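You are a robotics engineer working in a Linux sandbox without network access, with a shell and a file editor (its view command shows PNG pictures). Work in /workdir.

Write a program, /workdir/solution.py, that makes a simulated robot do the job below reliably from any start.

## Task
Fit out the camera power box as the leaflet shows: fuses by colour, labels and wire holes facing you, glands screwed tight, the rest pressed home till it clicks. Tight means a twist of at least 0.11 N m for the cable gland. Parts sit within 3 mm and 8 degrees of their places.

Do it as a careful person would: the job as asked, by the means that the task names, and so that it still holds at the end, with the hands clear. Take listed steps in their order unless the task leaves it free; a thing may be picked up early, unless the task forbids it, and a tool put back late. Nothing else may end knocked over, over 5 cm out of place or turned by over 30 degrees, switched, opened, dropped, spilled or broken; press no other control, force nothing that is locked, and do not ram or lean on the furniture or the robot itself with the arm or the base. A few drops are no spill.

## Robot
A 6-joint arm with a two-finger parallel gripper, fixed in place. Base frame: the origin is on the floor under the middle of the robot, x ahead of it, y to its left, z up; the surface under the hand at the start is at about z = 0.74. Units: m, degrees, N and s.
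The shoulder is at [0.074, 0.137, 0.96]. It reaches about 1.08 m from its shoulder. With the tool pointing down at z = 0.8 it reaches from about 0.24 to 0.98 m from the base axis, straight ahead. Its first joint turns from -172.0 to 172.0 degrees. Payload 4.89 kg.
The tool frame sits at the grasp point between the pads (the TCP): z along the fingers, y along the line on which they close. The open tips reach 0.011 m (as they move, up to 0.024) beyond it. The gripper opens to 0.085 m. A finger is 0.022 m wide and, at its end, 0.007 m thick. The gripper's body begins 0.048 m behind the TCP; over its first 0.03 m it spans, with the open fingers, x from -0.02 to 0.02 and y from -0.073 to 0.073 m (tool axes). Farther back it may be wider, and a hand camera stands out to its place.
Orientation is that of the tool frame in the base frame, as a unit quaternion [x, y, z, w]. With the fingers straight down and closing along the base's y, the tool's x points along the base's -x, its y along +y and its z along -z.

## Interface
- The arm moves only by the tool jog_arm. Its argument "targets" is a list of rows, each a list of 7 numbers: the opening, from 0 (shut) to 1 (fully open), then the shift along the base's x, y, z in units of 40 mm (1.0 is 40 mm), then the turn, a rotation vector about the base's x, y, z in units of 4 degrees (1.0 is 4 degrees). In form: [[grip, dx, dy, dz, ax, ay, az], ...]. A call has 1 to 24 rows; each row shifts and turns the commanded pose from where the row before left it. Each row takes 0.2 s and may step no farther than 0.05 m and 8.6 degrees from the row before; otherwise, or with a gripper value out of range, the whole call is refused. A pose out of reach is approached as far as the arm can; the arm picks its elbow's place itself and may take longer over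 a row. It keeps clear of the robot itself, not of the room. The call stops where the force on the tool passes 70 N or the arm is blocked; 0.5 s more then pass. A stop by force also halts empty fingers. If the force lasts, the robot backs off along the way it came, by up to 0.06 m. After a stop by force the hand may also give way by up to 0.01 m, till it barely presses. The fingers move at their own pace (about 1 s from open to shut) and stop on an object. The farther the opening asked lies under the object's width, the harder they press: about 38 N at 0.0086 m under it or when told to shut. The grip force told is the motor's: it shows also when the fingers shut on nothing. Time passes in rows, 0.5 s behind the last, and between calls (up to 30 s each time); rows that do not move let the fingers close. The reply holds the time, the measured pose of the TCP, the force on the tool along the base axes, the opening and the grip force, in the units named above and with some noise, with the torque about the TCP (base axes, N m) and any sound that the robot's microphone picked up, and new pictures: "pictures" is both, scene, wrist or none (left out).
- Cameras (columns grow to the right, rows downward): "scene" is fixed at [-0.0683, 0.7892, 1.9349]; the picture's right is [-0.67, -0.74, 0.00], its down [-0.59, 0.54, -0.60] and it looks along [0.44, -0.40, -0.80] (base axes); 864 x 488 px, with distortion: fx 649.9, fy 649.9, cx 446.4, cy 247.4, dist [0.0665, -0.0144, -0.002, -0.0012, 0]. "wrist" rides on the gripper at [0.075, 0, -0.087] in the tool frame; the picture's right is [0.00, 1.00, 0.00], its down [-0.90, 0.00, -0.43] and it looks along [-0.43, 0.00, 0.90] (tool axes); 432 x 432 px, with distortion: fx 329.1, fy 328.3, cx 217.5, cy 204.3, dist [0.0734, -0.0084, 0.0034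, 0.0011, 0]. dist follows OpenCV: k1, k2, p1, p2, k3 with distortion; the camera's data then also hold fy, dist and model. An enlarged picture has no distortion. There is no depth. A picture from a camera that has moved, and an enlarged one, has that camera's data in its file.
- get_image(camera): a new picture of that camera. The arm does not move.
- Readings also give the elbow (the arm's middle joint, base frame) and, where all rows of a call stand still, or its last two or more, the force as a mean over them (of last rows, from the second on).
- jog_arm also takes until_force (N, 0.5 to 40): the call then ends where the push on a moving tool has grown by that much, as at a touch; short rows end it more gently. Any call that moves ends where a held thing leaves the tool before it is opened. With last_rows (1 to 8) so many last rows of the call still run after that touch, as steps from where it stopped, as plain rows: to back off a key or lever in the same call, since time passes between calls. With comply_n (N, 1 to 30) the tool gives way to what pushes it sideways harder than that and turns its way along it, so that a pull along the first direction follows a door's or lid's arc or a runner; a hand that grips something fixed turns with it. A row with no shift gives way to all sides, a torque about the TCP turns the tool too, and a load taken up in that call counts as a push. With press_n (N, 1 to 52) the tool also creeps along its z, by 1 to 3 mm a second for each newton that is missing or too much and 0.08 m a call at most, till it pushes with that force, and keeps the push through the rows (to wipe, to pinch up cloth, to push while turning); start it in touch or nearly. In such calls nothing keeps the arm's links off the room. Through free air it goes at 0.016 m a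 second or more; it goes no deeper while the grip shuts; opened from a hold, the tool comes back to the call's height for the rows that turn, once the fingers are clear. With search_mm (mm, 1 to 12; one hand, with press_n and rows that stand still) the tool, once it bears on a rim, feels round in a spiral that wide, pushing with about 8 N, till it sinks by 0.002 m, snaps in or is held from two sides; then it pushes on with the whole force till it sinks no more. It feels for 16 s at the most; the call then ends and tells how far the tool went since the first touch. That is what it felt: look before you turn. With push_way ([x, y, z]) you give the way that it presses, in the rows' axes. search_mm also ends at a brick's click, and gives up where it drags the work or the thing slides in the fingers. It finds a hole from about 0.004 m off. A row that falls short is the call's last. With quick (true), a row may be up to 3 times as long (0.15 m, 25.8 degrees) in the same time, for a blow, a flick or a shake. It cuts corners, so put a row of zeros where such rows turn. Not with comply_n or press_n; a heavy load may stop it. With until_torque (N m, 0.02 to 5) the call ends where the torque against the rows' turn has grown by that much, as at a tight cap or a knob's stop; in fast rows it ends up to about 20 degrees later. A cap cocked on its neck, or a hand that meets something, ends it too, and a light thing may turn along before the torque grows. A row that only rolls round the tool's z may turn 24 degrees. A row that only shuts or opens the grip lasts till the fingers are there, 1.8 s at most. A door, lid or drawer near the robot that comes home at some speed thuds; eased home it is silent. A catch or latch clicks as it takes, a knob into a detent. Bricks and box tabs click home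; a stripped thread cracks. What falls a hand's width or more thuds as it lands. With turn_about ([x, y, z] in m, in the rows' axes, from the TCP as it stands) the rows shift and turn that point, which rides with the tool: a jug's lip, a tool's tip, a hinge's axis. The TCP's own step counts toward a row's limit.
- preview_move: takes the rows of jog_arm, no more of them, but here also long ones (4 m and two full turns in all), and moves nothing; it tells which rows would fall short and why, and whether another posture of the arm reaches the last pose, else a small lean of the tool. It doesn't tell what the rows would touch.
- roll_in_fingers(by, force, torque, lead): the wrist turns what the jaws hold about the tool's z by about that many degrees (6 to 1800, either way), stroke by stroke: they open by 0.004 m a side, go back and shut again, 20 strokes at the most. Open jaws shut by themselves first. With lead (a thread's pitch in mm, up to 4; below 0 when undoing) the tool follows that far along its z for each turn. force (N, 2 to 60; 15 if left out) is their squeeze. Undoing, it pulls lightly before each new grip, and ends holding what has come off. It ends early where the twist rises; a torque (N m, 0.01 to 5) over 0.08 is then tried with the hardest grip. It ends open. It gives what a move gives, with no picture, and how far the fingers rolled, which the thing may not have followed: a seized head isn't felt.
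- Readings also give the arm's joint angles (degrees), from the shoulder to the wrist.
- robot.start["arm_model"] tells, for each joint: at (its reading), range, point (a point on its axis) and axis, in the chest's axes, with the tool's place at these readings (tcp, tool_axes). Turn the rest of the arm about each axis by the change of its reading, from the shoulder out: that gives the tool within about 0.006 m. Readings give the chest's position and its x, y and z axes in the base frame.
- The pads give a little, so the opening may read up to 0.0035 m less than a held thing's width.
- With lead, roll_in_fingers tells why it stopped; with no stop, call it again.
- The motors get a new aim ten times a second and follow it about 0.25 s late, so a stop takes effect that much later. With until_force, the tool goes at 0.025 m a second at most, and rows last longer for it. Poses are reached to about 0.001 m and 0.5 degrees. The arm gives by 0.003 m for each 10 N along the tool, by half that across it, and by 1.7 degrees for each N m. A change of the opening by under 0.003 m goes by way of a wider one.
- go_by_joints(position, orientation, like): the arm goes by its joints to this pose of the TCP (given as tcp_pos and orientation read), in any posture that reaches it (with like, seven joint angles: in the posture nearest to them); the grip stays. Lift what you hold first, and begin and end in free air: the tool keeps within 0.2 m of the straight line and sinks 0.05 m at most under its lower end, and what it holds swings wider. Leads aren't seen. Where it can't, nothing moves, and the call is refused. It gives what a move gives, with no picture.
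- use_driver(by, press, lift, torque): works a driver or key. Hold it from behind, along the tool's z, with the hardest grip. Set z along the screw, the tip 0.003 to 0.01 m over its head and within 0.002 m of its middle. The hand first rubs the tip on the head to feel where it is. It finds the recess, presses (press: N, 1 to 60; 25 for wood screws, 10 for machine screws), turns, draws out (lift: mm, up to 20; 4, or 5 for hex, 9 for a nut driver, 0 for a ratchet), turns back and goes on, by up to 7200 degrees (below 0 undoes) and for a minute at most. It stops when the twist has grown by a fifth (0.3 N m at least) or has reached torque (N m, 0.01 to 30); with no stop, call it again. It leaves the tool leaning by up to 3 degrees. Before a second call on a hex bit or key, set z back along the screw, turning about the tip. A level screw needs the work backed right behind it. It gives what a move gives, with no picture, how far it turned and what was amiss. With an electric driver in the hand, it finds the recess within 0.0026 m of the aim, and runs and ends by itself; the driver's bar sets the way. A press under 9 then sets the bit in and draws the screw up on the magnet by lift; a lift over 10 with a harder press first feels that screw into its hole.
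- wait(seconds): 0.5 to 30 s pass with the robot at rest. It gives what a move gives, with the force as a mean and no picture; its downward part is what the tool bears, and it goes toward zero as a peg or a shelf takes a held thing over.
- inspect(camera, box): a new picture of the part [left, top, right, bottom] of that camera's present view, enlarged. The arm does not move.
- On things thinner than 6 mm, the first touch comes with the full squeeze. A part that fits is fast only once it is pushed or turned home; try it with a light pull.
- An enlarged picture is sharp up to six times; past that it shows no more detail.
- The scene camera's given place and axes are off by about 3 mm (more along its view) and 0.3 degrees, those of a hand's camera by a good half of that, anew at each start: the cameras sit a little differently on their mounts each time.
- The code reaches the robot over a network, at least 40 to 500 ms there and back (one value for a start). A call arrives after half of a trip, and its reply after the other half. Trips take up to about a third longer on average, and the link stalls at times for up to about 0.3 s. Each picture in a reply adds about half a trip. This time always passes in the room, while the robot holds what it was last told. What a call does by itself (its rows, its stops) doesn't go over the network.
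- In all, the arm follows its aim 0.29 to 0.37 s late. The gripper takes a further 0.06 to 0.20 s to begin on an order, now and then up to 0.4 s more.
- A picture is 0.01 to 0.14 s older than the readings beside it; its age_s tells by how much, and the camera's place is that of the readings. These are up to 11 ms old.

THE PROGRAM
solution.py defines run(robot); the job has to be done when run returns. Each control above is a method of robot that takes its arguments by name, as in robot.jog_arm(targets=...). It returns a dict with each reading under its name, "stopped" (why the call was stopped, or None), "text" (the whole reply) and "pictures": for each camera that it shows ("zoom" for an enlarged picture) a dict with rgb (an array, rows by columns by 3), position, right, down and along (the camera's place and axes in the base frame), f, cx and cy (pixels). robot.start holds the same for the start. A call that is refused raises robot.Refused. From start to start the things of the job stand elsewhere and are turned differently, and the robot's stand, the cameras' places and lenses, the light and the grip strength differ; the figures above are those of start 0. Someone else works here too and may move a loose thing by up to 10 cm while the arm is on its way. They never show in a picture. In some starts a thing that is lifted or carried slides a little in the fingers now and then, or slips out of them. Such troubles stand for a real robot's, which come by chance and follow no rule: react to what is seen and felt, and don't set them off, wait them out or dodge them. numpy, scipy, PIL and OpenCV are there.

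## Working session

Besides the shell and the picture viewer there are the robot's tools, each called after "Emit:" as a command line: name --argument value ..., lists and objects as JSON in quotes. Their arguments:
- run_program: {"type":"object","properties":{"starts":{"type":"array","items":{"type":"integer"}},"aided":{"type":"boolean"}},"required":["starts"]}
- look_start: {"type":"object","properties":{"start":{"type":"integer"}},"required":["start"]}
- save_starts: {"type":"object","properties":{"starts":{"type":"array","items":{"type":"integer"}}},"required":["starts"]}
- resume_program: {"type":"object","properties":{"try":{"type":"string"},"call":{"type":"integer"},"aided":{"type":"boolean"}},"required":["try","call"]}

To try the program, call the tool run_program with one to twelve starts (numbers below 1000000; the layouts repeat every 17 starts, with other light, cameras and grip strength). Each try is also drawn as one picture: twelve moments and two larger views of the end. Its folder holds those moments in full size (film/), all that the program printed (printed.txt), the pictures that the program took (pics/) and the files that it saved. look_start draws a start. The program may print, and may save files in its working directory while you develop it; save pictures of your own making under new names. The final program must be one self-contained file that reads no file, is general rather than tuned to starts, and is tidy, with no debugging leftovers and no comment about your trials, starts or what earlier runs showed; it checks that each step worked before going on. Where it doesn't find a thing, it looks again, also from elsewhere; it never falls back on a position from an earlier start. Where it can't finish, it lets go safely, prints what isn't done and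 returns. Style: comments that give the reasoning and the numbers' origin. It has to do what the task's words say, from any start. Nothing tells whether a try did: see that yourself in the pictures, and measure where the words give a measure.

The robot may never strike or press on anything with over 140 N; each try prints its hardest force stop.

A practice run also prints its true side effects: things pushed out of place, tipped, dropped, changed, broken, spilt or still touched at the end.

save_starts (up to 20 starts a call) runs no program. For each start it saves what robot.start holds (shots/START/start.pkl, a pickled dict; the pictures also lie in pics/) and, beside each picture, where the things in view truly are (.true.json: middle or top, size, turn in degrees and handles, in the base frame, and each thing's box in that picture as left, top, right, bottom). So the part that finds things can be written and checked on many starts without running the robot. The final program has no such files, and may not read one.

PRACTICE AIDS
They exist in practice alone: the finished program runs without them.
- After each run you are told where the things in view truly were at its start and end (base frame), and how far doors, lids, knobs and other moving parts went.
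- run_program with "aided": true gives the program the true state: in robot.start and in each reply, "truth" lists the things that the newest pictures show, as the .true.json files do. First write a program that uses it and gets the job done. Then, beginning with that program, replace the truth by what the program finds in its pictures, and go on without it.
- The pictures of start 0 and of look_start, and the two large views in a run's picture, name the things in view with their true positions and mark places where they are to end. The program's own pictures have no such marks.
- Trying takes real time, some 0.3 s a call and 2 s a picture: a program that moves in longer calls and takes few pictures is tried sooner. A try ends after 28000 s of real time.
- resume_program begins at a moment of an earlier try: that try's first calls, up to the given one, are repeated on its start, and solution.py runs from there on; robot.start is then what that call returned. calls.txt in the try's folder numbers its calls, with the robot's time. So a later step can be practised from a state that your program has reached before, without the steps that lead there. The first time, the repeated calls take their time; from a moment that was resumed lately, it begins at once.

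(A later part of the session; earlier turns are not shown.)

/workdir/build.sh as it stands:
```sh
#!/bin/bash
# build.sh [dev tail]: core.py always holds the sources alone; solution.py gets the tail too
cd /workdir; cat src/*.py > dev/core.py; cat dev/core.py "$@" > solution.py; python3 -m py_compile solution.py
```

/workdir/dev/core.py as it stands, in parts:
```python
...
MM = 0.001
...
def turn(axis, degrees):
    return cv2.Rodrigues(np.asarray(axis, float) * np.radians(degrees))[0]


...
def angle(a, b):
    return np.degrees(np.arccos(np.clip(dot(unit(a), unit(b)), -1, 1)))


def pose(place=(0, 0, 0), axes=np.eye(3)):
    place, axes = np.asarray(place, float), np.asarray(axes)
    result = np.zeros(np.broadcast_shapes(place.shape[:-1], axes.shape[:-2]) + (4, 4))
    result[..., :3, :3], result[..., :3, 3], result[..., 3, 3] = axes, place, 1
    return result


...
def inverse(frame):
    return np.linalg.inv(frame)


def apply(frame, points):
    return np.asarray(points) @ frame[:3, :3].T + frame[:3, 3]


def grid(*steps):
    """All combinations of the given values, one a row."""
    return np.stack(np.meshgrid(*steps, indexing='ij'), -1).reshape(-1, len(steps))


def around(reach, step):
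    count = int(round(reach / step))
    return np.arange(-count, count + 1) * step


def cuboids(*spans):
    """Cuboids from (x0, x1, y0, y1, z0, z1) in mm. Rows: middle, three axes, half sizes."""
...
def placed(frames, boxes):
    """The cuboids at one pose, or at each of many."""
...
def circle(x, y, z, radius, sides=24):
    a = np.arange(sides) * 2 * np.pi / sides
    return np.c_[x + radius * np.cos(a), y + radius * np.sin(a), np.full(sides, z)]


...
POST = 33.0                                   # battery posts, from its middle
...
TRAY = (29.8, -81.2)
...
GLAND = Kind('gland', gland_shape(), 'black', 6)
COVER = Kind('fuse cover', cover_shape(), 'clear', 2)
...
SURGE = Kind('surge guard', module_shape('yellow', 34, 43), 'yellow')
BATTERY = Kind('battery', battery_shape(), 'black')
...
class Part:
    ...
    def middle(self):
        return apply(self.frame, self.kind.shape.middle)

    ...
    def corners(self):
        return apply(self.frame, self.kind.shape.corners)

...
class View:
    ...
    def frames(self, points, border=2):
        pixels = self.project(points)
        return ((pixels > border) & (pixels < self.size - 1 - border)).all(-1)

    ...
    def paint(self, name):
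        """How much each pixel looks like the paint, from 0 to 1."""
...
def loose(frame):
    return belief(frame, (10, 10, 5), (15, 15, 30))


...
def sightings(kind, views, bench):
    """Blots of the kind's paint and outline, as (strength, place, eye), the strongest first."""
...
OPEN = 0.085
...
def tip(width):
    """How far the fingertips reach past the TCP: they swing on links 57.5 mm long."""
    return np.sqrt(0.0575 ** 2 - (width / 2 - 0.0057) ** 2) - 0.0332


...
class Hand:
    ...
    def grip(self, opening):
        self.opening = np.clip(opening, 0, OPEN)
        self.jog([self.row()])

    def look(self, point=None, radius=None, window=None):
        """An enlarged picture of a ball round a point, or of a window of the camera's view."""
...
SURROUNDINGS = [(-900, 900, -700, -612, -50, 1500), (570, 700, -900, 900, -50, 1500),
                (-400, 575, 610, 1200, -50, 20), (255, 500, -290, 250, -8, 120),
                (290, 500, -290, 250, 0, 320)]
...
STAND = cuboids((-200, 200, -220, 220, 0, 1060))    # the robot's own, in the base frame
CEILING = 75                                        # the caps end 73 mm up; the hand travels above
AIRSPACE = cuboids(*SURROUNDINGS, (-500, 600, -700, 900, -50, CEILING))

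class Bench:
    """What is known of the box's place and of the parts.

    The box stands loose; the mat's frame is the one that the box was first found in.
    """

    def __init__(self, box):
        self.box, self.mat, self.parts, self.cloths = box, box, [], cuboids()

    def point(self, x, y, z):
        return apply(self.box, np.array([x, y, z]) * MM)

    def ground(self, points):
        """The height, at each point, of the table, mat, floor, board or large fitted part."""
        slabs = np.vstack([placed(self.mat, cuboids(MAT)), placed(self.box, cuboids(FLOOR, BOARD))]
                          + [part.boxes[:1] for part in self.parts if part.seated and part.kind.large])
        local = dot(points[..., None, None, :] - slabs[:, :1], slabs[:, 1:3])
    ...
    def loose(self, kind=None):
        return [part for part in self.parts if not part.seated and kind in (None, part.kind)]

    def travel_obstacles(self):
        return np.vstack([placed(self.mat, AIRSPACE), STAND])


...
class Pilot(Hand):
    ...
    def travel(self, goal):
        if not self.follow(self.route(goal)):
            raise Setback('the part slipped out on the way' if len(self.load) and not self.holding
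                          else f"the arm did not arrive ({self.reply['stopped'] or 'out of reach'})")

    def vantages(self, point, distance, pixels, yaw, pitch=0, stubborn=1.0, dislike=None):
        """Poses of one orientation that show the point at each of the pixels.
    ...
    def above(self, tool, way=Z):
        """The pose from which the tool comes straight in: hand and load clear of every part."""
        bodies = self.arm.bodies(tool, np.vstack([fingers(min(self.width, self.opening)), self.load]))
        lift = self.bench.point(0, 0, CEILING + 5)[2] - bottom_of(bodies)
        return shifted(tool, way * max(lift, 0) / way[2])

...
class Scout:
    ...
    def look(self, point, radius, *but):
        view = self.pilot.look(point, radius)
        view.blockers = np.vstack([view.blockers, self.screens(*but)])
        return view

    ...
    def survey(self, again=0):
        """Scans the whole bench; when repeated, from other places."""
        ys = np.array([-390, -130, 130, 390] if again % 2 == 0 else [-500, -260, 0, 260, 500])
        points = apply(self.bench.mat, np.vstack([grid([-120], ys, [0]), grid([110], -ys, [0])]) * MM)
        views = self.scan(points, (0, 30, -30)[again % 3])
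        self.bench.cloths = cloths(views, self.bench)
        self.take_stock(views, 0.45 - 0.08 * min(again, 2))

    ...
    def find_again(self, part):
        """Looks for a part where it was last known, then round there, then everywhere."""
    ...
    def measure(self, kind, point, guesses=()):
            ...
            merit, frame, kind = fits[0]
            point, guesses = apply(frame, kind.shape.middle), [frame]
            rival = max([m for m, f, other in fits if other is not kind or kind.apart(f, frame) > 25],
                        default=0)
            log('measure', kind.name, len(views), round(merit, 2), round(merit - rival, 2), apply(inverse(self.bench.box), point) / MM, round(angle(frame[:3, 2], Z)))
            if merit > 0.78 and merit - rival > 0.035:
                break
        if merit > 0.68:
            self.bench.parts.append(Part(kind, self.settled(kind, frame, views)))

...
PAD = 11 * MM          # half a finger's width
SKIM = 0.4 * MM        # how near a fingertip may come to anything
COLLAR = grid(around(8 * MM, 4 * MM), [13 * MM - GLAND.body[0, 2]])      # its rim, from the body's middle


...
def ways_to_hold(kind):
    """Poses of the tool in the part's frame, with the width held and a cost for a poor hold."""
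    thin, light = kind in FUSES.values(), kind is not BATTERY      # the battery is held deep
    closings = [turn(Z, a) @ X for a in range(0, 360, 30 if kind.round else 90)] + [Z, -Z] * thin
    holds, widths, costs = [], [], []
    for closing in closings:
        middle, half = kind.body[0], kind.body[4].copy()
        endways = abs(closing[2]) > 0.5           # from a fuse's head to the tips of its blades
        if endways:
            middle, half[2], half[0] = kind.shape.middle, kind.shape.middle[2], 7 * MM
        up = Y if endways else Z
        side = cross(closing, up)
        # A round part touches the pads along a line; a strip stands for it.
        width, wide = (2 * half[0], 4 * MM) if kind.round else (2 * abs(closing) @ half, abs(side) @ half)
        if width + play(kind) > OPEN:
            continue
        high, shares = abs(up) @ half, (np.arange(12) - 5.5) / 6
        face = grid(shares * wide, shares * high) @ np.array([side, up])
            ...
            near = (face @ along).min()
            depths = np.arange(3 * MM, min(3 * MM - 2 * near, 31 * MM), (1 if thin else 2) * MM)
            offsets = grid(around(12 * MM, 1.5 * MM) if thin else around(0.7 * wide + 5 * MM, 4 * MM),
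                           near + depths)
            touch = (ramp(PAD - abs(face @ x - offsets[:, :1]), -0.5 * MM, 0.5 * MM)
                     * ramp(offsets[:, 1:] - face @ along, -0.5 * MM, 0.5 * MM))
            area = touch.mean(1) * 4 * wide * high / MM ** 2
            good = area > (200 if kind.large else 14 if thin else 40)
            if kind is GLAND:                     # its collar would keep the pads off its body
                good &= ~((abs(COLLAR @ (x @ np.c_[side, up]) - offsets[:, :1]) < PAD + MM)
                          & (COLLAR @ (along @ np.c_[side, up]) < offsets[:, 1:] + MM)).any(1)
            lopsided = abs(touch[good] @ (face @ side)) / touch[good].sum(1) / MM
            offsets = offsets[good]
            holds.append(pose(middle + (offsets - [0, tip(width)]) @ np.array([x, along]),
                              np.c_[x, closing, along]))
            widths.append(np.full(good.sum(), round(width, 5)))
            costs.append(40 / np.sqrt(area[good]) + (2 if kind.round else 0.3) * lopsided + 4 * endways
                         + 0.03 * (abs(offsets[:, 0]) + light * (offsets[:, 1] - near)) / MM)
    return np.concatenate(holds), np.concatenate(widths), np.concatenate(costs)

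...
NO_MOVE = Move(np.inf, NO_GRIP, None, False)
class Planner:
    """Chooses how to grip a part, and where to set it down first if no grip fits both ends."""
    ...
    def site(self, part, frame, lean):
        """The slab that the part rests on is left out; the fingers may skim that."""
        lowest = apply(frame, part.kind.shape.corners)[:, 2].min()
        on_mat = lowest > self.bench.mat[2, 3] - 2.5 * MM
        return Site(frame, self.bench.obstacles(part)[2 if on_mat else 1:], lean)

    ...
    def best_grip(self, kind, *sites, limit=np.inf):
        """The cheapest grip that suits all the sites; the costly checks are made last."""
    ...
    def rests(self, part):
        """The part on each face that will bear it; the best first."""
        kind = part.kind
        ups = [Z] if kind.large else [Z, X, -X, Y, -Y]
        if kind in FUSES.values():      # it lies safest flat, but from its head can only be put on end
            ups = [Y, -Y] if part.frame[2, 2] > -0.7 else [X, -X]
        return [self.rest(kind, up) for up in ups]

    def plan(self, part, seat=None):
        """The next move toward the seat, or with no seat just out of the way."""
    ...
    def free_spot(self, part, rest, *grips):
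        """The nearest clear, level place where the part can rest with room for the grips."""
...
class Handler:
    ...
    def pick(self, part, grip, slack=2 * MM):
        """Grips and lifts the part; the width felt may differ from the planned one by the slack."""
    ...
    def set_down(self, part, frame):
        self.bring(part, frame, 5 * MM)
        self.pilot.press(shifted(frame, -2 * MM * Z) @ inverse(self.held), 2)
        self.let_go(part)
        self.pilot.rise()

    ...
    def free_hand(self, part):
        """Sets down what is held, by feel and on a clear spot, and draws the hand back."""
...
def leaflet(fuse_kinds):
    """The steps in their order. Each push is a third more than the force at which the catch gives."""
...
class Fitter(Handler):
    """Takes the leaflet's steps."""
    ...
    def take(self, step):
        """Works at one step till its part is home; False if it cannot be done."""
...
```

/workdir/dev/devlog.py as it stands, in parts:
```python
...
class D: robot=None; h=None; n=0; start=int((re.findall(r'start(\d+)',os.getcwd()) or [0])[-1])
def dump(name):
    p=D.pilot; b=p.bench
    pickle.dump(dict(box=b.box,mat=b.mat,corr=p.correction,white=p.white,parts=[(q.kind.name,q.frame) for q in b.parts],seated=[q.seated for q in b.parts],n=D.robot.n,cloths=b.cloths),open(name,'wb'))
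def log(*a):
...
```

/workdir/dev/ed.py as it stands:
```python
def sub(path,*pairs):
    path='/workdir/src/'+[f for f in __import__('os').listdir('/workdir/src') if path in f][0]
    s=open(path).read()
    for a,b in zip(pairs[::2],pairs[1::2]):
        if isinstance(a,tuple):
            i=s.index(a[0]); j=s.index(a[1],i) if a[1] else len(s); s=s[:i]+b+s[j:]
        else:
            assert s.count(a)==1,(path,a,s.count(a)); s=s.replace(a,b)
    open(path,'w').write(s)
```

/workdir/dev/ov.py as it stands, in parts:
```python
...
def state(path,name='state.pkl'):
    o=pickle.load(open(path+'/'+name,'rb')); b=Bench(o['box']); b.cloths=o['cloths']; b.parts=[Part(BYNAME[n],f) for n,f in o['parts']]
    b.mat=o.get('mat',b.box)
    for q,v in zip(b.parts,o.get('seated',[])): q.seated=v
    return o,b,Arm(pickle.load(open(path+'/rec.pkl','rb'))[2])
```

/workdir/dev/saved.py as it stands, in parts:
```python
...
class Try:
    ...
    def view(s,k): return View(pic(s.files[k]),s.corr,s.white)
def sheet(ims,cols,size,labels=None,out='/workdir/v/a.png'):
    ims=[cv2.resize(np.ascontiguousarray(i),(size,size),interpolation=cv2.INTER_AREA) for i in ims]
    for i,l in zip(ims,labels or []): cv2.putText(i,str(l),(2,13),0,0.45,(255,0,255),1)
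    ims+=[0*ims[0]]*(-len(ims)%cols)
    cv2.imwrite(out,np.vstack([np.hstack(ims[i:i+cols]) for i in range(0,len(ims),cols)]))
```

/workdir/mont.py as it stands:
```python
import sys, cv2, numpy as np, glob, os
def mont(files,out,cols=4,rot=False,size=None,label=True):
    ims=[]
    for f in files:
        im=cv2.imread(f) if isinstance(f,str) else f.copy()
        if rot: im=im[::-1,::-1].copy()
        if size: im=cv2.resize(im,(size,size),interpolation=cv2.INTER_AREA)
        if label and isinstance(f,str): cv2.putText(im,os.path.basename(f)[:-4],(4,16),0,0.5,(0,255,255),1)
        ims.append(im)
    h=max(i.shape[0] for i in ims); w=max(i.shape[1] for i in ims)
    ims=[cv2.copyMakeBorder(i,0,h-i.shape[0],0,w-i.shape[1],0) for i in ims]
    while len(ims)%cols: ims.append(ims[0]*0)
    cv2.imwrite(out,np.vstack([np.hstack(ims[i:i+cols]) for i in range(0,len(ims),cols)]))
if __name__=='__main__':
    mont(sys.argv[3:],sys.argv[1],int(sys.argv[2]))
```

```bash
cd /workdir/dev; export OMP_NUM_THREADS=1 OPENBLAS_NUM_THREADS=1
python3 - <<'E'
from ed import sub
sub('45_',('CEILING = 75','\n\nclass Bench'),'',
"""        self.box, self.mat, self.parts, self.cloths = box, box, [], cuboids()
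""",'''        self.box, self.mat, self.parts, self.cloths = box, box, [], cuboids()
        self.ceiling = 75        # mm; the hand travels above the fitted caps, which end 73 mm up

    def add(self, part):
        """A large part that has tipped over is righted by way of its end, so the hand must keep higher."""
        self.parts.append(part)
        if part.kind.large and part.frame[2, 2] < 0.7:
            self.ceiling = max(self.ceiling, 2 * part.kind.shape.radius / MM)
''',
"""        return np.vstack([placed(self.mat, AIRSPACE), STAND])""",
"""        airspace = cuboids(*SURROUNDINGS, (-500, 600, -700, 900, -50, self.ceiling))
        return np.vstack([placed(self.mat, airspace), STAND])""")
sub('50_',"CEILING + 5","self.bench.ceiling + 5")
sub('55_',"self.bench.parts.append(Part(","self.bench.add(Part(")
sub('60_',"""COLLAR = grid(around(8 * MM, 4 * MM), [13 * MM - GLAND.body[0, 2]])      # its rim, from the body's middle
""","""# What juts out of a gripped face and would keep a pad off it, from that face's middle.
COLLAR = grid(around(8 * MM, 4 * MM), [13 * MM - GLAND.body[0, 2]])
POSTS = np.vstack([circle(x, 0, 0, 5, 8) for x in (-POST, POST)])[:, :2] * MM
""",
"""    closings = [turn(Z, a) @ X for a in range(0, 360, 30 if kind.round else 90)] + [Z, -Z] * thin
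""","""    closings = [turn(Z, a) @ X for a in range(0, 360, 30 if kind.round else 90)]
""",
"    for closing in closings:","    for closing in closings + [Z, -Z] * (thin or kind is BATTERY):",
"""        endways = abs(closing[2]) > 0.5           # from a fuse's head to the tips of its blades
        if endways:
""","""        endways = abs(closing[2]) > 0.5
        if endways and thin:                      # from a fuse's head to the tips of its blades
""",
("            if kind is GLAND:                     # its collar","            lopsided"),
"""            if kind is GLAND or (kind is BATTERY and endways):
                juts = (COLLAR if kind is GLAND else POSTS) @ np.array([side, up])
                good &= ~((abs(juts @ x - offsets[:, :1]) < PAD + MM)
                          & (juts @ along < offsets[:, 1:] + MM)).any(1)
""",
"""        ups = [Z] if kind.large else [Z, X, -X, Y, -Y]
""","""        ups = [Z] if kind.large else [Z, X, -X, Y, -Y]
        if kind is BATTERY and part.frame[2, 2] < 0.7:      # too long to be rolled between the pads
            ups = [Z, X, -X]
""")
E
cd ..; ./build.sh; grep -n "CEILING\|AIRSPACE" src/* dev/*.py | grep -v solution_run; sed -n 40,80p dev/ov.py; cat dev/devlog.py; cat dev/plans.py; sed -n 1,60p src/40_arm.py
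```

```text
    for e in extra: draw(e,(0,0,0))
    return im
def state(path,name='state.pkl'):
    o=pickle.load(open(path+'/'+name,'rb')); b=Bench(o['box']); b.cloths=o['cloths']; b.parts=[Part(BYNAME[n],f) for n,f in o['parts']]
    b.mat=o.get('mat',b.box)
    for q,v in zip(b.parts,o.get('seated',[])): q.seated=v
    return o,b,Arm(pickle.load(open(path+'/rec.pkl','rb'))[2])


# dev: log() that writes to the try's log and keeps overlays
import sys,pickle,os,traceback,re,time; sys.path.insert(0,'/workdir/dev'); from rec import Rec
np.set_printoptions(precision=2,suppress=True,linewidth=200)
class D: robot=None; h=None; n=0; start=int((re.findall(r'start(\d+)',os.getcwd()) or [0])[-1])
def dump(name):
    p=D.pilot; b=p.bench
    pickle.dump(dict(box=b.box,mat=b.mat,corr=p.correction,white=p.white,parts=[(q.kind.name,q.frame) for q in b.parts],seated=[q.seated for q in b.parts],n=D.robot.n,cloths=b.cloths),open(name,'wb'))
def log(*a):
    if a[0]=='SURVEY done':
        D.h=a[1]; sc=D.h.scout; dump('state.pkl'); a=(a[0],{k.name:sc.missing(k) for k in sc.stock if sc.missing(k)})
    if a[0]=='MOVE': os.makedirs('st',exist_ok=True); dump(f'st/{D.robot.n}.pkl'); a=(*a,f'#{D.robot.n}')
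    if a[0]=='SETBACK': a=(*a,f'#{D.robot.n}')
    if len(a)>2 and isinstance(a[2],View):
        tag,part,view,frame=a[:4]; D.n+=1; tool=D.pilot.tool
        im=np.uint8(view.rgb)[:,:,::-1].copy(); p,_,c=part.kind.shape.seen_edges(apply(inverse(frame),view.eye)); p=apply(frame,p)
        for (u,v) in view.project(p[view.shows(p)]): cv2.circle(im,(int(round(u*8)),int(round(v*8))),8,(0,255,255),-1,cv2.LINE_AA,3)
        os.makedirs('ov',exist_ok=True); cv2.imwrite(f'ov/{D.robot.n:04d}_{tag.strip("?")}.jpg',im)
        pickle.dump((tag,D.robot.n,part.kind.name,part.frame,frame,tool,view.blockers),open('fits.pkl','ab'))
        d=(apply(frame,part.kind.shape.middle)-part.middle)@tool[:3,:3]/MM
        a=(tag,part.kind.name,f'#{D.robot.n}','d',d,'r',turn_between(part.frame,frame)@tool[:3,:3],np.array(a[4:]))
    D.robot.log(*a)
_pi=Pilot.__init__
def _init(s,robot): D.pilot=s; _pi(s,robot)
Pilot.__init__=_init
_run=run
def run(robot):
    D.robot=Rec(robot); t=time.process_time()
    try: _run(D.robot)
    except Exception: log(traceback.format_exc()); print('CRASH',traceback.format_exc()[-200:])
    log('END cpu',round(time.process_time()-t))
from ov import *
for d in sys.argv[1:]:
    o,bench,arm=state('/workdir/runs/'+d,'state.pkl'); pl=Planner(arm,bench); out=[]
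    kinds=[p.kind for p in bench.parts if p.kind in FUSES.values()]
    for step in leaflet(kinds):
        base=bench.box@(pose(np.array([*TRAY,6])*MM) if step.kind in (RED_CAP,GREY_CAP) else np.eye(4)); seat=base@pose(np.array(step.seat)*MM)
        if not bench.loose(step.kind): out.append('?'); continue
        s=''
        for i in range(4):
            part,m=min([(p,pl.plan(p,seat)) for p in bench.loose(step.kind)],key=lambda x:x[1].cost)
            if m is NO_MOVE: s+='X'; break
            if i==0: s+=f'{m.cost:.0f}'
            part.frame=m.target
            if m.final: break
            s+='r'
        part.frame=seat; part.seated=True; out.append(s)
    print(d,' '.join(out),flush=True)
# ---------------------------------------------------------------- the robot

OPEN = 0.085
DOWN = np.diag([-1.0, 1.0, -1.0])      # the tool's axes with the fingers straight down
MOUNT = pose((0.075, 0, -0.0873), turn(Y, -25.5) @ turn(Z, 90))     # the camera, as the task gives it


def tip(width):
    """How far the fingertips reach past the TCP: they swing on links 57.5 mm long."""
    return np.sqrt(0.0575 ** 2 - (width / 2 - 0.0057) ** 2) - 0.0332


def fingers(width, inner=None):
    """Both fingers as cuboids in the tool frame, swept from an inner width to this one."""
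    a, b, t = (width if inner is None else inner) / 2 / MM, width / 2 / MM, tip(width) / MM
    # The pad, the finger that tapers behind it, and the linkage.
    parts = [(11, a, b + 7.5, t - 38, t), (8, a + 6, b + 17, t - 17, t - 5),
             (9, a + 6, b + 24, t - 30, t - 17), (14, a + 3, b + 33, t - 42, t - 30),
             (20, a + 1, max(b + 33, 66), -100, t - 42)]
    return cuboids(*[(-x, x, side * y0, side * y1, z0, z1)
                     for x, y0, y1, z0, z1 in parts for side in (-1, 1)])


# Palm, housing, camera, the block opposite it, and the wrist, each with a few mm to spare.
HAND_BODY = cuboids((-21, 21, -42, 42, -80, -48), (-40, 40, -42, 42, -190, -78),
                    (35, 104, -20, 20, -123, -76), (-64, -35, -20, 20, -122, -70),
                    (-50, 50, -50, 50, -305, -190))


class Arm:
    """Kinematics of the six joints, in the posture that the arm starts in.

    A pose is also told as a 'stance': the base's turn, the first wrist joint's
    distance and height, the wrist's pitch, and the last two joints' angles.
    Every pose on the straight way between two stances can be reached.
    """

    def __init__(self, start):
        model, chest = start['arm_model'], np.array(start['chest position'])
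        points, sideways = np.array(model['point']), np.array(model['axis'][1])
        tcp, along = np.array(model['tcp']), np.array(model['axis'][6])
        # The wrist's centre is where the last two axes meet.
        self.hand = (tcp - points[5]) @ along
        centre = tcp - self.hand * along
        links = np.diff([*points[[1, 3, 4]], centre], axis=0)
        links -= np.outer(links @ sideways, sideways)
        self.upper, self.fore, self.wrist = np.linalg.norm(links, axis=1)
        self.base = chest + points[0]
        self.offset = (centre - points[0]) @ sideways

    def stance(self, tools):
        along = tools[..., :3, 2]
        centre = tools[..., :3, 3] - self.hand * along - self.base
        distance = np.maximum(np.hypot(centre[..., 0], centre[..., 1]), self.offset)
        swing = np.arctan2(centre[..., 1], centre[..., 0]) - np.arcsin(self.offset / distance)
        ahead, left = self._plane(swing)
        link = unit(cross(along, left))
        joint = centre - self.wrist * link
        roll = np.arctan2(-dot(tools[..., :3, 0], cross(along, link)), -dot(tools[..., :3, 0], link))
        return np.stack([swing, dot(joint, ahead), joint[..., 2],
```

```bash
cd /workdir/dev; export OMP_NUM_THREADS=1 OPENBLAS_NUM_THREADS=1; cat rec.py; cat > batplan.py <<'E'
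from ov import *
rng=np.random.default_rng(0)
for s in map(int,sys.argv[1:]):
    d=f'/workdir/runs/011_start{s}'
    for f in sorted(glob.glob(d+'/st/*.pkl'),key=lambda f:int(f.split('/')[-1][:-4])):
        o,bench,arm=state(d,'st/'+f.split('/')[-1])
        if not bench.loose(SURGE): break
    pl=Planner(arm,bench); part=bench.loose(BATTERY)[0]; seat=bench.box@pose(np.array([*TRAY,6])*MM)
    rest=pl.rest(BATTERY,Y*rng.choice([-1,1])); m=part.middle
    part.frame=pose([m[0],m[1],part.corners[:,2].min()],turn(Z,rng.uniform(0,360)))@rest.frame
    for i in range(4):
        t=time.time(); mv=pl.plan(part,seat)
        if mv is NO_MOVE: print(s,'NO MOVE'); break
        h=mv.grip.hold
        print(s,i,round(mv.cost,1),mv.final,'lean',angle((part.frame@h)[:3,2],-Z).round(),angle((mv.target@h)[:3,2],-Z).round(),'tip',(h[:3,3]+tip(mv.grip.width)*h[:3,2])/MM,'up',mv.target[2,:3],'to',apply(inverse(bench.box),mv.target[:3,3])/MM,round(time.time()-t,1))
        part.frame=mv.target
E
python3 batplan.py 16 17 18 19 20 21 22 23
```

```text
"dev: records all calls, replies and pictures of a try"
import pickle, cv2, time, numpy as np
class Rec:
    def __init__(s,robot):
        s._r=robot; s.start=robot.start; s.Refused=robot.Refused; s.n=0; s.f=open('log.txt','w',buffering=1); s.p=open('rec.pkl','wb'); s.truth={}; s.last=None
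        pickle.dump(('start',{},robot.start),s.p)
    def log(s,*a): print(*a,file=s.f)
    def __getattr__(s,name):
        def call(**k):
            r=getattr(s._r,name)(**k); s.n+=1; s.last=r
            pickle.dump((name,k,r),s.p); s.p.flush()
            if 'tcp_pos' in r and name not in('inspect','get_image'):
                extra=[l for l in r['text'].split('\n') if l and not l.startswith(('time_s','tcp_pos','orientation','force:','torque:','width','grip_force','joint angles','elbow','chest','joints allow','truth','mean force'))]
                o={a:(np.round(b,2).tolist()) for a,b in k.items() if a!='targets'}
                if 'targets' in k: o['rows']=len(k['targets']); o['d']=(np.sum(k['targets'],0)[1:4]*40).round(1).tolist()
                s.log(f"  #{s.n} {name} t={r['time_s']} {o} p={np.round(np.array(r['tcp_pos'])*1e3,1).tolist()} F={r.get('mean force',r['force'])} w={r['width']*1e3:.1f} g={r['grip_force']} {r['stopped'] or ''} {extra or ''}")
            return r
        return call
def load(path):
    f=open(path,'rb'); out=[]
    try:
        while 1: out.append(pickle.load(f))
    except EOFError: return out
16 0 24.1 False lean 25.0 65.0 tip [-4.02 10.31 26.  ] up [1. 0. 0.] to [-103.28 -305.14   48.49] 0.3
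16 1 10.9 False lean 60.0 30.0 tip [-3.46  0.   44.01] up [0. 0. 1.] to [ -88.58 -219.34   -0.01] 0.2
16 2 2.0 True lean 0.0 0.0 tip [ 0.    0.   20.83] up [ 0. -0.  1.] to [ 29.8 -81.2   6. ] 0.0
16 3 1.8 True lean 0.0 0.0 tip [ 0.    0.   20.83] up [ 0. -0.  1.] to [ 29.8 -81.2   6. ] 0.0
17 0 24.2 False lean 25.0 65.0 tip [-4.02 10.31 26.  ] up [1. 0. 0.] to [-105.68 -325.22   48.5 ] 0.1
17 1 11.0 False lean 60.0 30.0 tip [-3.46  0.   44.01] up [0. 0. 1.] to [ -90.7  -299.52   -0.  ] 0.1
17 2 2.1 True lean 0.0 0.0 tip [ 0.    0.   22.83] up [ 0. -0.  1.] to [ 29.8 -81.2   6. ] 0.0
17 3 1.8 True lean 0.0 0.0 tip [ 0.    0.   22.83] up [ 0. -0.  1.] to [ 29.8 -81.2   6. ] 0.0
18 0 24.0 False lean 25.0 65.0 tip [  4.02 -10.31  26.  ] up [-1.  0.  0.] to [ -75.11 -325.02   48.5 ] 0.1
18 1 10.9 False lean 60.0 30.0 tip [ 3.46 -0.   44.01] up [0. 0. 1.] to [ -89.94 -219.26   -0.  ] 0.2
18 2 2.0 True lean 0.0 0.0 tip [ 0.    0.   22.83] up [-0. -0.  1.] to [ 29.8 -81.2   6. ] 0.0
18 3 1.8 True lean 0.0 0.0 tip [ 0.    0.   22.83] up [-0. -0.  1.] to [ 29.8 -81.2   6. ] 0.0
19 0 24.0 False lean 25.0 65.0 tip [  4.02 -10.31  26.  ] up [-1.  0.  0.] to [ -75.18 -265.8    48.5 ] 0.1
19 1 10.9 False lean 60.0 30.0 tip [ 3.46 -0.   44.01] up [0. 0. 1.] to [ -90. -220.    0.] 0.1
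19 2 2.0 True lean 0.0 0.0 tip [ 0.    0.   22.83] up [0. 0. 1.] to [ 29.8 -81.2   6. ] 0.0
19 3 1.8 True lean 0.0 0.0 tip [ 0.    0.   22.83] up [0. 0. 1.] to [ 29.8 -81.2   6. ] 0.0
20 0 24.1 False lean 25.0 65.0 tip [ 4.02 10.31 26.  ] up [-1.  0.  0.] to [-96.21 485.8   40.52] 0.1
20 1 10.9 False lean 60.0 30.0 tip [ 3.46 -0.   44.01] up [0. 0. 1.] to [-91.03 460.08  -7.98] 0.1
20 2 2.0 True lean 0.0 0.0 tip [ 0.    0.   22.83] up [ 0. -0.  1.] to [ 29.8 -81.2   6. ] 0.0
20 3 1.8 True lean 0.0 0.0 tip [ 0.    0.   22.83] up [ 0. -0.  1.] to [ 29.8 -81.2   6. ] 0.0
21 0 24.1 False lean 25.0 65.0 tip [-4.02 10.31 26.  ] up [1. 0. 0.] to [ -36.49 -484.6    40.5 ] 0.1
21 1 11.1 False lean 60.0 30.0 tip [-3.46  0.   44.01] up [0. 0. 1.] to [ -51.25 -458.77   -8.  ] 0.1
21 2 2.1 True lean 0.0 0.0 tip [ 0.    0.   22.83] up [-0.  0.  1.] to [ 29.8 -81.2   6. ] 0.0
21 3 1.8 True lean 0.0 0.0 tip [ 0.    0.   22.83] up [-0.  0.  1.] to [ 29.8 -81.2   6. ] 0.0
22 0 24.1 False lean 25.0 65.0 tip [ 4.02 10.31 26.  ] up [-1.  0.  0.] to [ -73.19 -193.31   48.49] 0.1
22 1 11.0 False lean 60.0 30.0 tip [ 3.46 -0.   44.01] up [0. 0. 1.] to [ -87.99 -219.12   -0.01] 0.1
22 2 1.8 True lean 0.0 0.0 tip [ 0.    0.   22.83] up [-0. -0.  1.] to [ 29.8 -81.2   6. ] 0.0
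22 3 1.8 True lean 0.0 0.0 tip [ 0.    0.   22.83] up [-0. -0.  1.] to [ 29.8 -81.2   6. ] 0.0
23 0 24.0 False lean 25.0 65.0 tip [ 4.02 10.31 26.  ] up [-1.  0.  0.] to [ -74.88 -193.62   48.5 ] 0.1
23 1 11.0 False lean 60.0 30.0 tip [ 3.46 -0.   44.01] up [0. 0. 1.] to [ -89.72 -219.4    -0.  ] 0.1
23 2 2.0 True lean 0.0 0.0 tip [ 0.    0.   20.83] up [ 0. -0.  1.] to [ 29.8 -81.2   6. ] 0.0
23 3 1.8 True lean 0.0 0.0 tip [ 0.    0.   20.83] up [ 0. -0.  1.] to [ 29.8 -81.2   6. ] 0.0
```

```bash
cd /workdir/dev; python3 - <<'E'
from ed import sub
sub('60_',"(thin or kind is BATTERY):","(thin or kind.large):")
E
cat > tipover.py <<'E'


# dev: lays a large part on its side by way of its end, then lets the program deal with it
def lay(f,kind,ups):
    for up in ups:
        part=f.bench.loose(kind)[0]; pl=f.planner; rest=pl.rest(kind,up)
        f.bench.ceiling=max(f.bench.ceiling,2*kind.shape.radius/MM)
        g=pl.best_grip(kind,rest,pl.site(part,part.frame,30))
        nxt=pl.best_grip(kind,rest,pl.rest(kind,ups[1] if up is ups[0] else ups[0]))
        spot=pl.free_spot(part,rest,g,nxt); log('LAY',kind.name,up,round(g.cost,1),f'#{D.robot.n}')
        f.pick(part,g); f.set_down(part,spot)
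        pickle.dump((kind.name,part.frame,D.robot.n),open('laid.pkl','ab'))
        if kind is BATTERY: f.scout.find_again(part)
        else:
            p=f.pilot; p.opening=OPEN
            for yaw in (0,90):
                for tool in p.vantages(part.middle,0.34,[(105,175),(327,175)],yaw,stubborn=1):
                    p.travel(tool); f.scout.look(part.middle,1.3*kind.shape.radius+14*MM,part)
def _run(robot):
    f=Fitter(robot); f.scout.survey(); log('SURVEY done',f); steps=leaflet(f.scout.fuse_kinds)
    sg=1 if D.start%2 else -1
    try: lay(f,BATTERY,[X,sg*Y])
    except Setback as e:
        log('LAY failed',e); part=f.bench.loose(BATTERY)[0]; f.free_hand(part); f.scout.find_again(part)
    print('battery',f.take(steps[-3]))
    lay(f,COVER,[Y,sg*X])
E
cd ..; ./build.sh dev/devlog.py dev/tipover.py; cat dev/lg.sh
```

```text
#!/bin/bash
# lg.sh RUN START [from-pattern] : the log from a pattern on, shortened
sed -n "/${3:-SURVEY done}/,\$p" /workdir/runs/$1_start$2/log.txt | sed -e "s/jog_arm //; s/'rows': /r/; s/'d': //; s/'until_force': /uf/; s/, / /g; s/  */ /g"
```

Emit:
run_program --starts '[16,19,20,23]'

```text
start 16: the program ran to its end; ended at 196 s after 137 calls; force stops 0; side effects: none; picture: runs/017_start16/film.png
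truly, at the start (base frame, m): standby battery middle [0.614, -0.14, 0.778], turned 176.0 degrees; purple blade fuse middle [0.565, 0.484, 0.751], turned 39.0 degrees; green terminal block middle [0.647, 0.696, 0.751], turned 132.0 degrees; orange blade fuse middle [0.64, 0.601, 0.751], turned -13.0 degrees; green terminal block middle [0.564, 0.391, 0.759], turned -20.0 degrees; red blade fuse middle [0.57, 0.436, 0.751], turned -26.0 degrees; green terminal block middle [0.828, 0.256, 0.759], turned 49.0 degrees; purple blade fuse middle [0.561, 0.532, 0.751], turned -62.0 degrees; green terminal block middle [0.519, 0.425, 0.751], turned -78.0 degrees; pink blade fuse middle [0.625, 0.548, 0.751], turned 53.0 degrees; green terminal block middle [0.564, 0.683, 0.751], turned 140.0 degrees; plug-in relay middle [0.572, 0.607, 0.764], turned -38.0 degrees; plug-in relay middle [0.88, 0.22, 0.756], turned -61.0 degrees; surge guard middle [0.736, 0.631, 0.761], turned 169.0 degrees; fuse cover middle [0.8, 0.49, 0.762], turned -90.0 degrees; red terminal cap middle [0.763, -0.22, 0.747], turned 46.0 degrees
truly, at the end (base frame, m): purple blade fuse middle [0.565, 0.484, 0.751], turned 39.0 degrees; green terminal block middle [0.647, 0.696, 0.751], turned 132.0 degrees; orange blade fuse middle [0.64, 0.601, 0.751], turned -13.0 degrees; green terminal block middle [0.564, 0.391, 0.759], turned -20.0 degrees; red blade fuse middle [0.57, 0.436, 0.751], turned -26.0 degrees; green terminal block middle [0.828, 0.256, 0.759], turned 49.0 degrees; purple blade fuse middle [0.561, 0.532, 0.751], turned -62.0 degrees; green terminal block middle [0.519, 0.425, 0.751], turned -78.0 degrees; pink blade fuse middle [0.625, 0.548, 0.751], turned 53.0 degrees; green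 terminal block middle [0.564, 0.683, 0.751], turned 140.0 degrees; plug-in relay middle [0.572, 0.607, 0.764], turned -38.0 degrees; plug-in relay middle [0.88, 0.22, 0.756], turned -61.0 degrees; surge guard middle [0.736, 0.631, 0.761], turned 169.0 degrees; fuse cover middle [0.8, 0.49, 0.762], turned -90.0 degrees; red terminal cap middle [0.763, -0.22, 0.747], turned 46.0 degrees; grey terminal cap middle [0.793, -0.121, 0.755], turned 169.0 degrees
CRASH s_to_hold
    for closing in closings + [Z, -Z] * (thin or kind.large):
                              ~~~~~~~~^~~~~~~~~~~~~~~~~~~~~~
TypeError: can't multiply sequence by non-int of type 'numpy.bool'

start 19: the program ran to its end; ended at 181 s after 124 calls; force stops 0; side effects: none; picture: runs/017_start19/film.png
truly, at the start (base frame, m): standby battery middle [0.562, -0.18, 0.778], turned 63.0 degrees; purple blade fuse middle [0.601, 0.37, 0.751], turned -165.0 degrees; green terminal block middle [0.644, 0.539, 0.747], turned 12.0 degrees; orange blade fuse middle [0.539, 0.495, 0.751], turned 58.0 degrees; green terminal block middle [0.508, 0.299, 0.759], turned 172.0 degrees; red blade fuse middle [0.577, 0.288, 0.751], turned 31.0 degrees; green terminal block middle [0.564, 0.544, 0.751], turned 120.0 degrees; purple blade fuse middle [0.526, 0.437, 0.751], turned 112.0 degrees; green terminal block middle [0.462, 0.37, 0.751], turned -143.0 degrees; pink blade fuse middle [0.515, 0.466, 0.751], turned -66.0 degrees; green terminal block middle [0.615, 0.416, 0.759], turned 2.0 degrees; plug-in relay middle [0.512, 0.362, 0.764], turned -128.0 degrees; plug-in relay middle [0.519, 0.116, 0.764], turned -93.0 degrees; surge guard middle [0.639, 0.574, 0.761], turned -81.0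 degrees; fuse cover middle [0.774, 0.474, 0.762], turned -168.0 degrees; cable gland middle [0.646, -0.147, 0.764], turned 95.0 degrees
truly, at the end (base frame, m): purple blade fuse middle [0.601, 0.37, 0.751], turned -165.0 degrees; green terminal block middle [0.644, 0.539, 0.747], turned 12.0 degrees; orange blade fuse middle [0.539, 0.495, 0.751], turned 58.0 degrees; green terminal block middle [0.508, 0.299, 0.759], turned 172.0 degrees; red blade fuse middle [0.577, 0.288, 0.751], turned 31.0 degrees; green terminal block middle [0.564, 0.544, 0.751], turned 120.0 degrees; purple blade fuse middle [0.526, 0.437, 0.751], turned 112.0 degrees; green terminal block middle [0.462, 0.37, 0.751], turned -143.0 degrees; pink blade fuse middle [0.515, 0.466, 0.751], turned -66.0 degrees; green terminal block middle [0.615, 0.416, 0.759], turned 2.0 degrees; plug-in relay middle [0.512, 0.362, 0.764], turned -128.0 degrees; surge guard middle [0.639, 0.574, 0.761], turned -81.0 degrees; fuse cover middle [0.774, 0.474, 0.762], turned -168.0 degrees; grey terminal cap middle [0.463, 0.034, 0.747], turned 53.0 degrees; cable gland middle [0.761, -0.283, 0.755], turned -74.0 degrees; power box case middle [0.655, 0.13, 0.763], turned -90.0 degrees
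CRASH s_to_hold
    for closing in closings + [Z, -Z] * (thin or kind.large):
                              ~~~~~~~~^~~~~~~~~~~~~~~~~~~~~~
TypeError: can't multiply sequence by non-int of type 'numpy.bool'

start 20: the program ran to its end; ended at 202 s after 124 calls; force stops 0; side effects: none; picture: runs/017_start20/film.png
truly, at the start (base frame, m): standby battery middle [0.591, -0.02, 0.778], turned -156.0 degrees; purple blade fuse middle [0.569, 0.442, 0.759], turned 134.0 degrees; green terminal block middle [0.625, 0.347, 0.759], turned -90.0 degrees; orange blade fuse middle [0.582, 0.555, 0.751], turned -99.0 degrees; green terminal block middle [0.458, 0.303, 0.751], turned -168.0 degrees; red blade fuse middle [0.469, 0.426, 0.743], turned 105.0 degrees; green terminal block middle [0.584, 0.367, 0.759], turned -54.0 degrees; purple blade fuse middle [0.468, 0.597, 0.743], turned 14.0 degrees; green terminal block middle [0.594, 0.508, 0.759], turned -128.0 degrees; pink blade fuse middle [0.52, 0.448, 0.751], turned -121.0 degrees; green terminal block middle [0.526, 0.351, 0.759], turned -1.0 degrees; plug-in relay middle [0.464, 0.507, 0.756], turned 159.0 degrees; plug-in relay middle [0.647, 0.644, 0.75], turned -106.0 degrees; surge guard middle [0.626, 0.591, 0.75], turned -161.0 degrees; fuse cover middle [0.75, 0.44, 0.762], turned -90.0 degrees; red terminal cap middle [0.543, -0.118, 0.755], turned -15.0 degrees
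truly, at the end (base frame, m): standby battery middle [0.591, -0.02, 0.778], turned -156.0 degrees; purple blade fuse middle [0.569, 0.442, 0.759], turned 134.0 degrees; green terminal block middle [0.625, 0.347, 0.759], turned -90.0 degrees; orange blade fuse middle [0.582, 0.555, 0.751], turned -99.0 degrees; green terminal block middle [0.458, 0.303, 0.751], turned -168.0 degrees; red blade fuse middle [0.469, 0.426, 0.743], turned 105.0 degrees; green terminal block middle [0.584, 0.367, 0.759], turned -54.0 degrees; purple blade fuse middle [0.468, 0.597, 0.743], turned 14.0 degrees; green terminal block middle [0.594, 0.508, 0.759], turned -128.0 degrees; pink blade fuse middle [0.52, 0.448, 0.751], turned -121.0 degrees; green terminal block middle [0.526, 0.351, 0.759], turned -1.0 degrees; plug-in relay middle [0.464, 0.507, 0.756], turned 159.0 degrees; plug-in relay middle [0.647, 0.644, 0.75], turned -106.0 degrees; surge guard middle [0.626, 0.591, 0.75], turned -161.0 degrees; fuse cover middle [0.75, 0.44, 0.762], turned -90.0 degrees; red terminal cap middle [0.543, -0.118, 0.755], turned -15.0 degrees
CRASH s_to_hold
    for closing in closings + [Z, -Z] * (thin or kind.large):
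                              ~~~~~~~~^~~~~~~~~~~~~~~~~~~~~~
TypeError: can't multiply sequence by non-int of type 'numpy.bool'

start 23: the program ran to its end; ended at 197 s after 133 calls; force stops 0; side effects: none; picture: runs/017_start23/film.png
truly, at the start (base frame, m): standby battery middle [0.845, -0.059, 0.777], turned 69.0 degrees; purple blade fuse middle [0.661, 0.544, 0.751], turned 117.0 degrees; green terminal block middle [0.56, 0.438, 0.751], turned 28.0 degrees; orange blade fuse middle [0.683, 0.672, 0.751], turned -99.0 degrees; green terminal block middle [0.557, 0.563, 0.751], turned 139.0 degrees; red blade fuse middle [0.603, 0.474, 0.751], turned 52.0 degrees; green terminal block middle [0.631, 0.382, 0.759], turned -116.0 degrees; purple blade fuse middle [0.627, 0.672, 0.751], turned -96.0 degrees; green terminal block middle [0.628, 0.509, 0.759], turned 165.0 degrees; pink blade fuse middle [0.581, 0.643, 0.743], turned 51.0 degrees; green terminal block middle [0.616, 0.645, 0.759], turned 83.0 degrees; plug-in relay middle [0.779, 0.784, 0.756], turned 3.0 degrees; plug-in relay middle [0.574, 0.748, 0.756], turned 90.0 degrees; surge guard middle [0.77, 0.571, 0.769], turned 17.0 degrees; fuse cover middle [0.85, 0.59, 0.762], turned -90.0 degrees; red terminal cap middle [0.571, 0.248, 0.747], turned 22.0 degrees
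truly, at the end (base frame, m): standby battery middle [0.845, -0.059, 0.777], turned 69.0 degrees; purple blade fuse middle [0.661, 0.544, 0.751], turned 117.0 degrees; green terminal block middle [0.56, 0.438, 0.751], turned 28.0 degrees; orange blade fuse middle [0.683, 0.672, 0.751], turned -99.0 degrees; green terminal block middle [0.557, 0.563, 0.751], turned 139.0 degrees; red blade fuse middle [0.603, 0.474, 0.751], turned 52.0 degrees; purple blade fuse middle [0.627, 0.672, 0.751], turned -96.0 degrees; green terminal block middle [0.628, 0.509, 0.759], turned 165.0 degrees; pink blade fuse middle [0.581, 0.643, 0.743], turned 51.0 degrees; green terminal block middle [0.616, 0.645, 0.759], turned 83.0 degrees; plug-in relay middle [0.779, 0.784, 0.756], turned 3.0 degrees; plug-in relay middle [0.574, 0.748, 0.756], turned 90.0 degrees; surge guard middle [0.77, 0.571, 0.769], turned 17.0 degrees; fuse cover middle [0.85, 0.59, 0.762], turned -90.0 degrees; red terminal cap middle [0.571, 0.248, 0.747], turned 22.0 degrees; power box case middle [0.755, 0.33, 0.763], turned -90.0 degrees
CRASH ~~^^^^^^^^^^^^^^^^^^^^
  File "solution.py", line 2163, in lay
    part=f.bench.loose(kind)[0]; pl=f.planner; rest=pl.rest(kind,up)
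         ~~~~~~~~~~~~~~~~~~~^^^
IndexError: list index out of range
```

```bash
cd /workdir/dev; python3 - <<'E'
from ed import sub
sub('25_',"folds > 2, shape.radius > 0.05","folds > 2, bool(shape.radius > 0.05)")
E
grep -v "^  #" ../runs/017_start23/log.txt | head -8; grep "SURVEY" ../runs/01[17]_start*/log.txt;  grep -v "^  #" ../runs/011_start23/log.txt | grep -i battery | head
```

```text
measure surge guard 2 0.89 0.11 [ 15.   242.13  21.18] 0
measure relay 2 0.9 0.18 [-181.56  418.59    8.54] 0
measure relay 2 0.84 0.1 [ 23.7  455.27   8.75] 1
measure gland 2 0.81 0.29 [ -69.16 -352.75   15.43] 0
measure gland 2 0.81 0.29 [ -19.18 -283.99   15.5 ] 0
measure fuse cover 2 0.76 0.76 [ 95.48 250.09  12.73] 0
measure fuse cover 4 0.83 0.83 [ 94.97 261.21  14.34] 0
measure terminal block 2 0.9 0.18 [-127.01  179.96   11.7 ] 1
../runs/011_start16/log.txt:SURVEY done {}
../runs/011_start17/log.txt:SURVEY done {}
../runs/011_start18/log.txt:SURVEY done {}
../runs/011_start19/log.txt:SURVEY done {}
../runs/011_start20/log.txt:SURVEY done {}
../runs/011_start21/log.txt:SURVEY done {}
../runs/011_start22/log.txt:SURVEY done {}
../runs/011_start23/log.txt:SURVEY done {'battery': 1}
../runs/011_start24/log.txt:SURVEY done {'grey cap': 1}
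../runs/011_start25/log.txt:SURVEY done {}
../runs/011_start26/log.txt:SURVEY done {}
../runs/011_start27/log.txt:SURVEY done {}
../runs/017_start16/log.txt:SURVEY done {}
../runs/017_start19/log.txt:SURVEY done {'pink fuse': 1}
../runs/017_start20/log.txt:SURVEY done {}
../runs/017_start23/log.txt:SURVEY done {'battery': 1}
SURVEY done {'battery': 1}
measure battery 2 0.65 0.07 [  91.59 -390.14   27.55] 4
measure battery 4 0.87 0.08 [  91.13 -389.28   28.07] 11
MOVE battery False 4.8 11.0 0.0 [ 0.    0.   44.92] #831
recheck battery #833 d [ 0.06 -0.11  0.24] r [ 0.1  -0.15 -0.1 ] [0.96 0.93]
recheck battery #835 d [-0.12 -0.12  0.01] r [ 0.1  -0.09  0.  ] [0.94 0.87]
recheck battery #839 d [-0.03  0.05  0.08] r [-0.01  0.03  0.01] [0.95 0.88]
hold battery #841 d [ 0.02 -0.17 -0.19] r [-0.08  0.15  0.01] [0.92]
hold battery #845 d [0. 0. 0.] r [0. 0. 0.] [0.94]
hold battery #847 d [0. 0. 0.] r [0. 0. 0.] [0.93]
```

```bash
cd /workdir; ./build.sh; cd dev; export OMP_NUM_THREADS=1 OPENBLAS_NUM_THREADS=1; python3 - <<'E'
from saved import *
ims=[]
for run,s in (('017',23),('014',57),('016',7010),('013',40)):
    T=Try(run,s); views=[T.view(k) for k in range(T.k0+1,T.k0+17)]
    print(s,[(round(float(a),2),(apply(inverse(T.box),p)/MM).round().tolist()) for a,p,e in sightings(BATTERY,views,T.bench)][:6])
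    p=T.bench.point(91,-389,28)
    vs=[v for v in views if v.frames(p[None])[0]][:2]+[T.view(T.k0+17),T.view(T.k0+18)]
    if s in (23,57):
        for v in vs: ims+=[np.uint8(v.rgb[:,:,::-1]),np.uint8(np.dstack([v.paint('black')]*3)*255)]
sheet(ims,4,260)
E
```

```text
23 [(0.18, [5.0, 41.0, 38.0]), (0.17, [-27.0, -326.0, 28.0]), (0.17, [-4.0, 52.0, 38.0]), (0.16, [-31.0, -333.0, 28.0]), (0.16, [-87.0, -575.0, 20.0]), (0.15, [-0.0, -575.0, 20.0])]
57 [(0.64, [95.0, -391.0, 20.0]), (0.23, [23.0, 93.0, 38.0]), (0.21, [-13.0, -305.0, 28.0]), (0.18, [5.0, 41.0, 38.0]), (0.18, [-123.0, -575.0, 20.0]), (0.18, [-123.0, -575.0, 20.0])]
7010 [(0.22, [24.0, 84.0, 38.0]), (0.19, [-33.0, -326.0, 28.0]), (0.19, [-13.0, -305.0, 28.0]), (0.19, [-28.0, -325.0, 28.0]), (0.18, [5.0, 42.0, 38.0]), (0.17, [-119.0, -575.0, 20.0])]
40 [(0.22, [25.0, 35.0, 38.0]), (0.19, [-27.0, -326.0, 28.0]), (0.18, [-107.0, -575.0, 20.0]), (0.18, [-54.0, -576.0, 20.0]), (0.17, [-2.0, 45.0, 38.0]), (0.16, [-48.0, -326.0, 28.0])]
```

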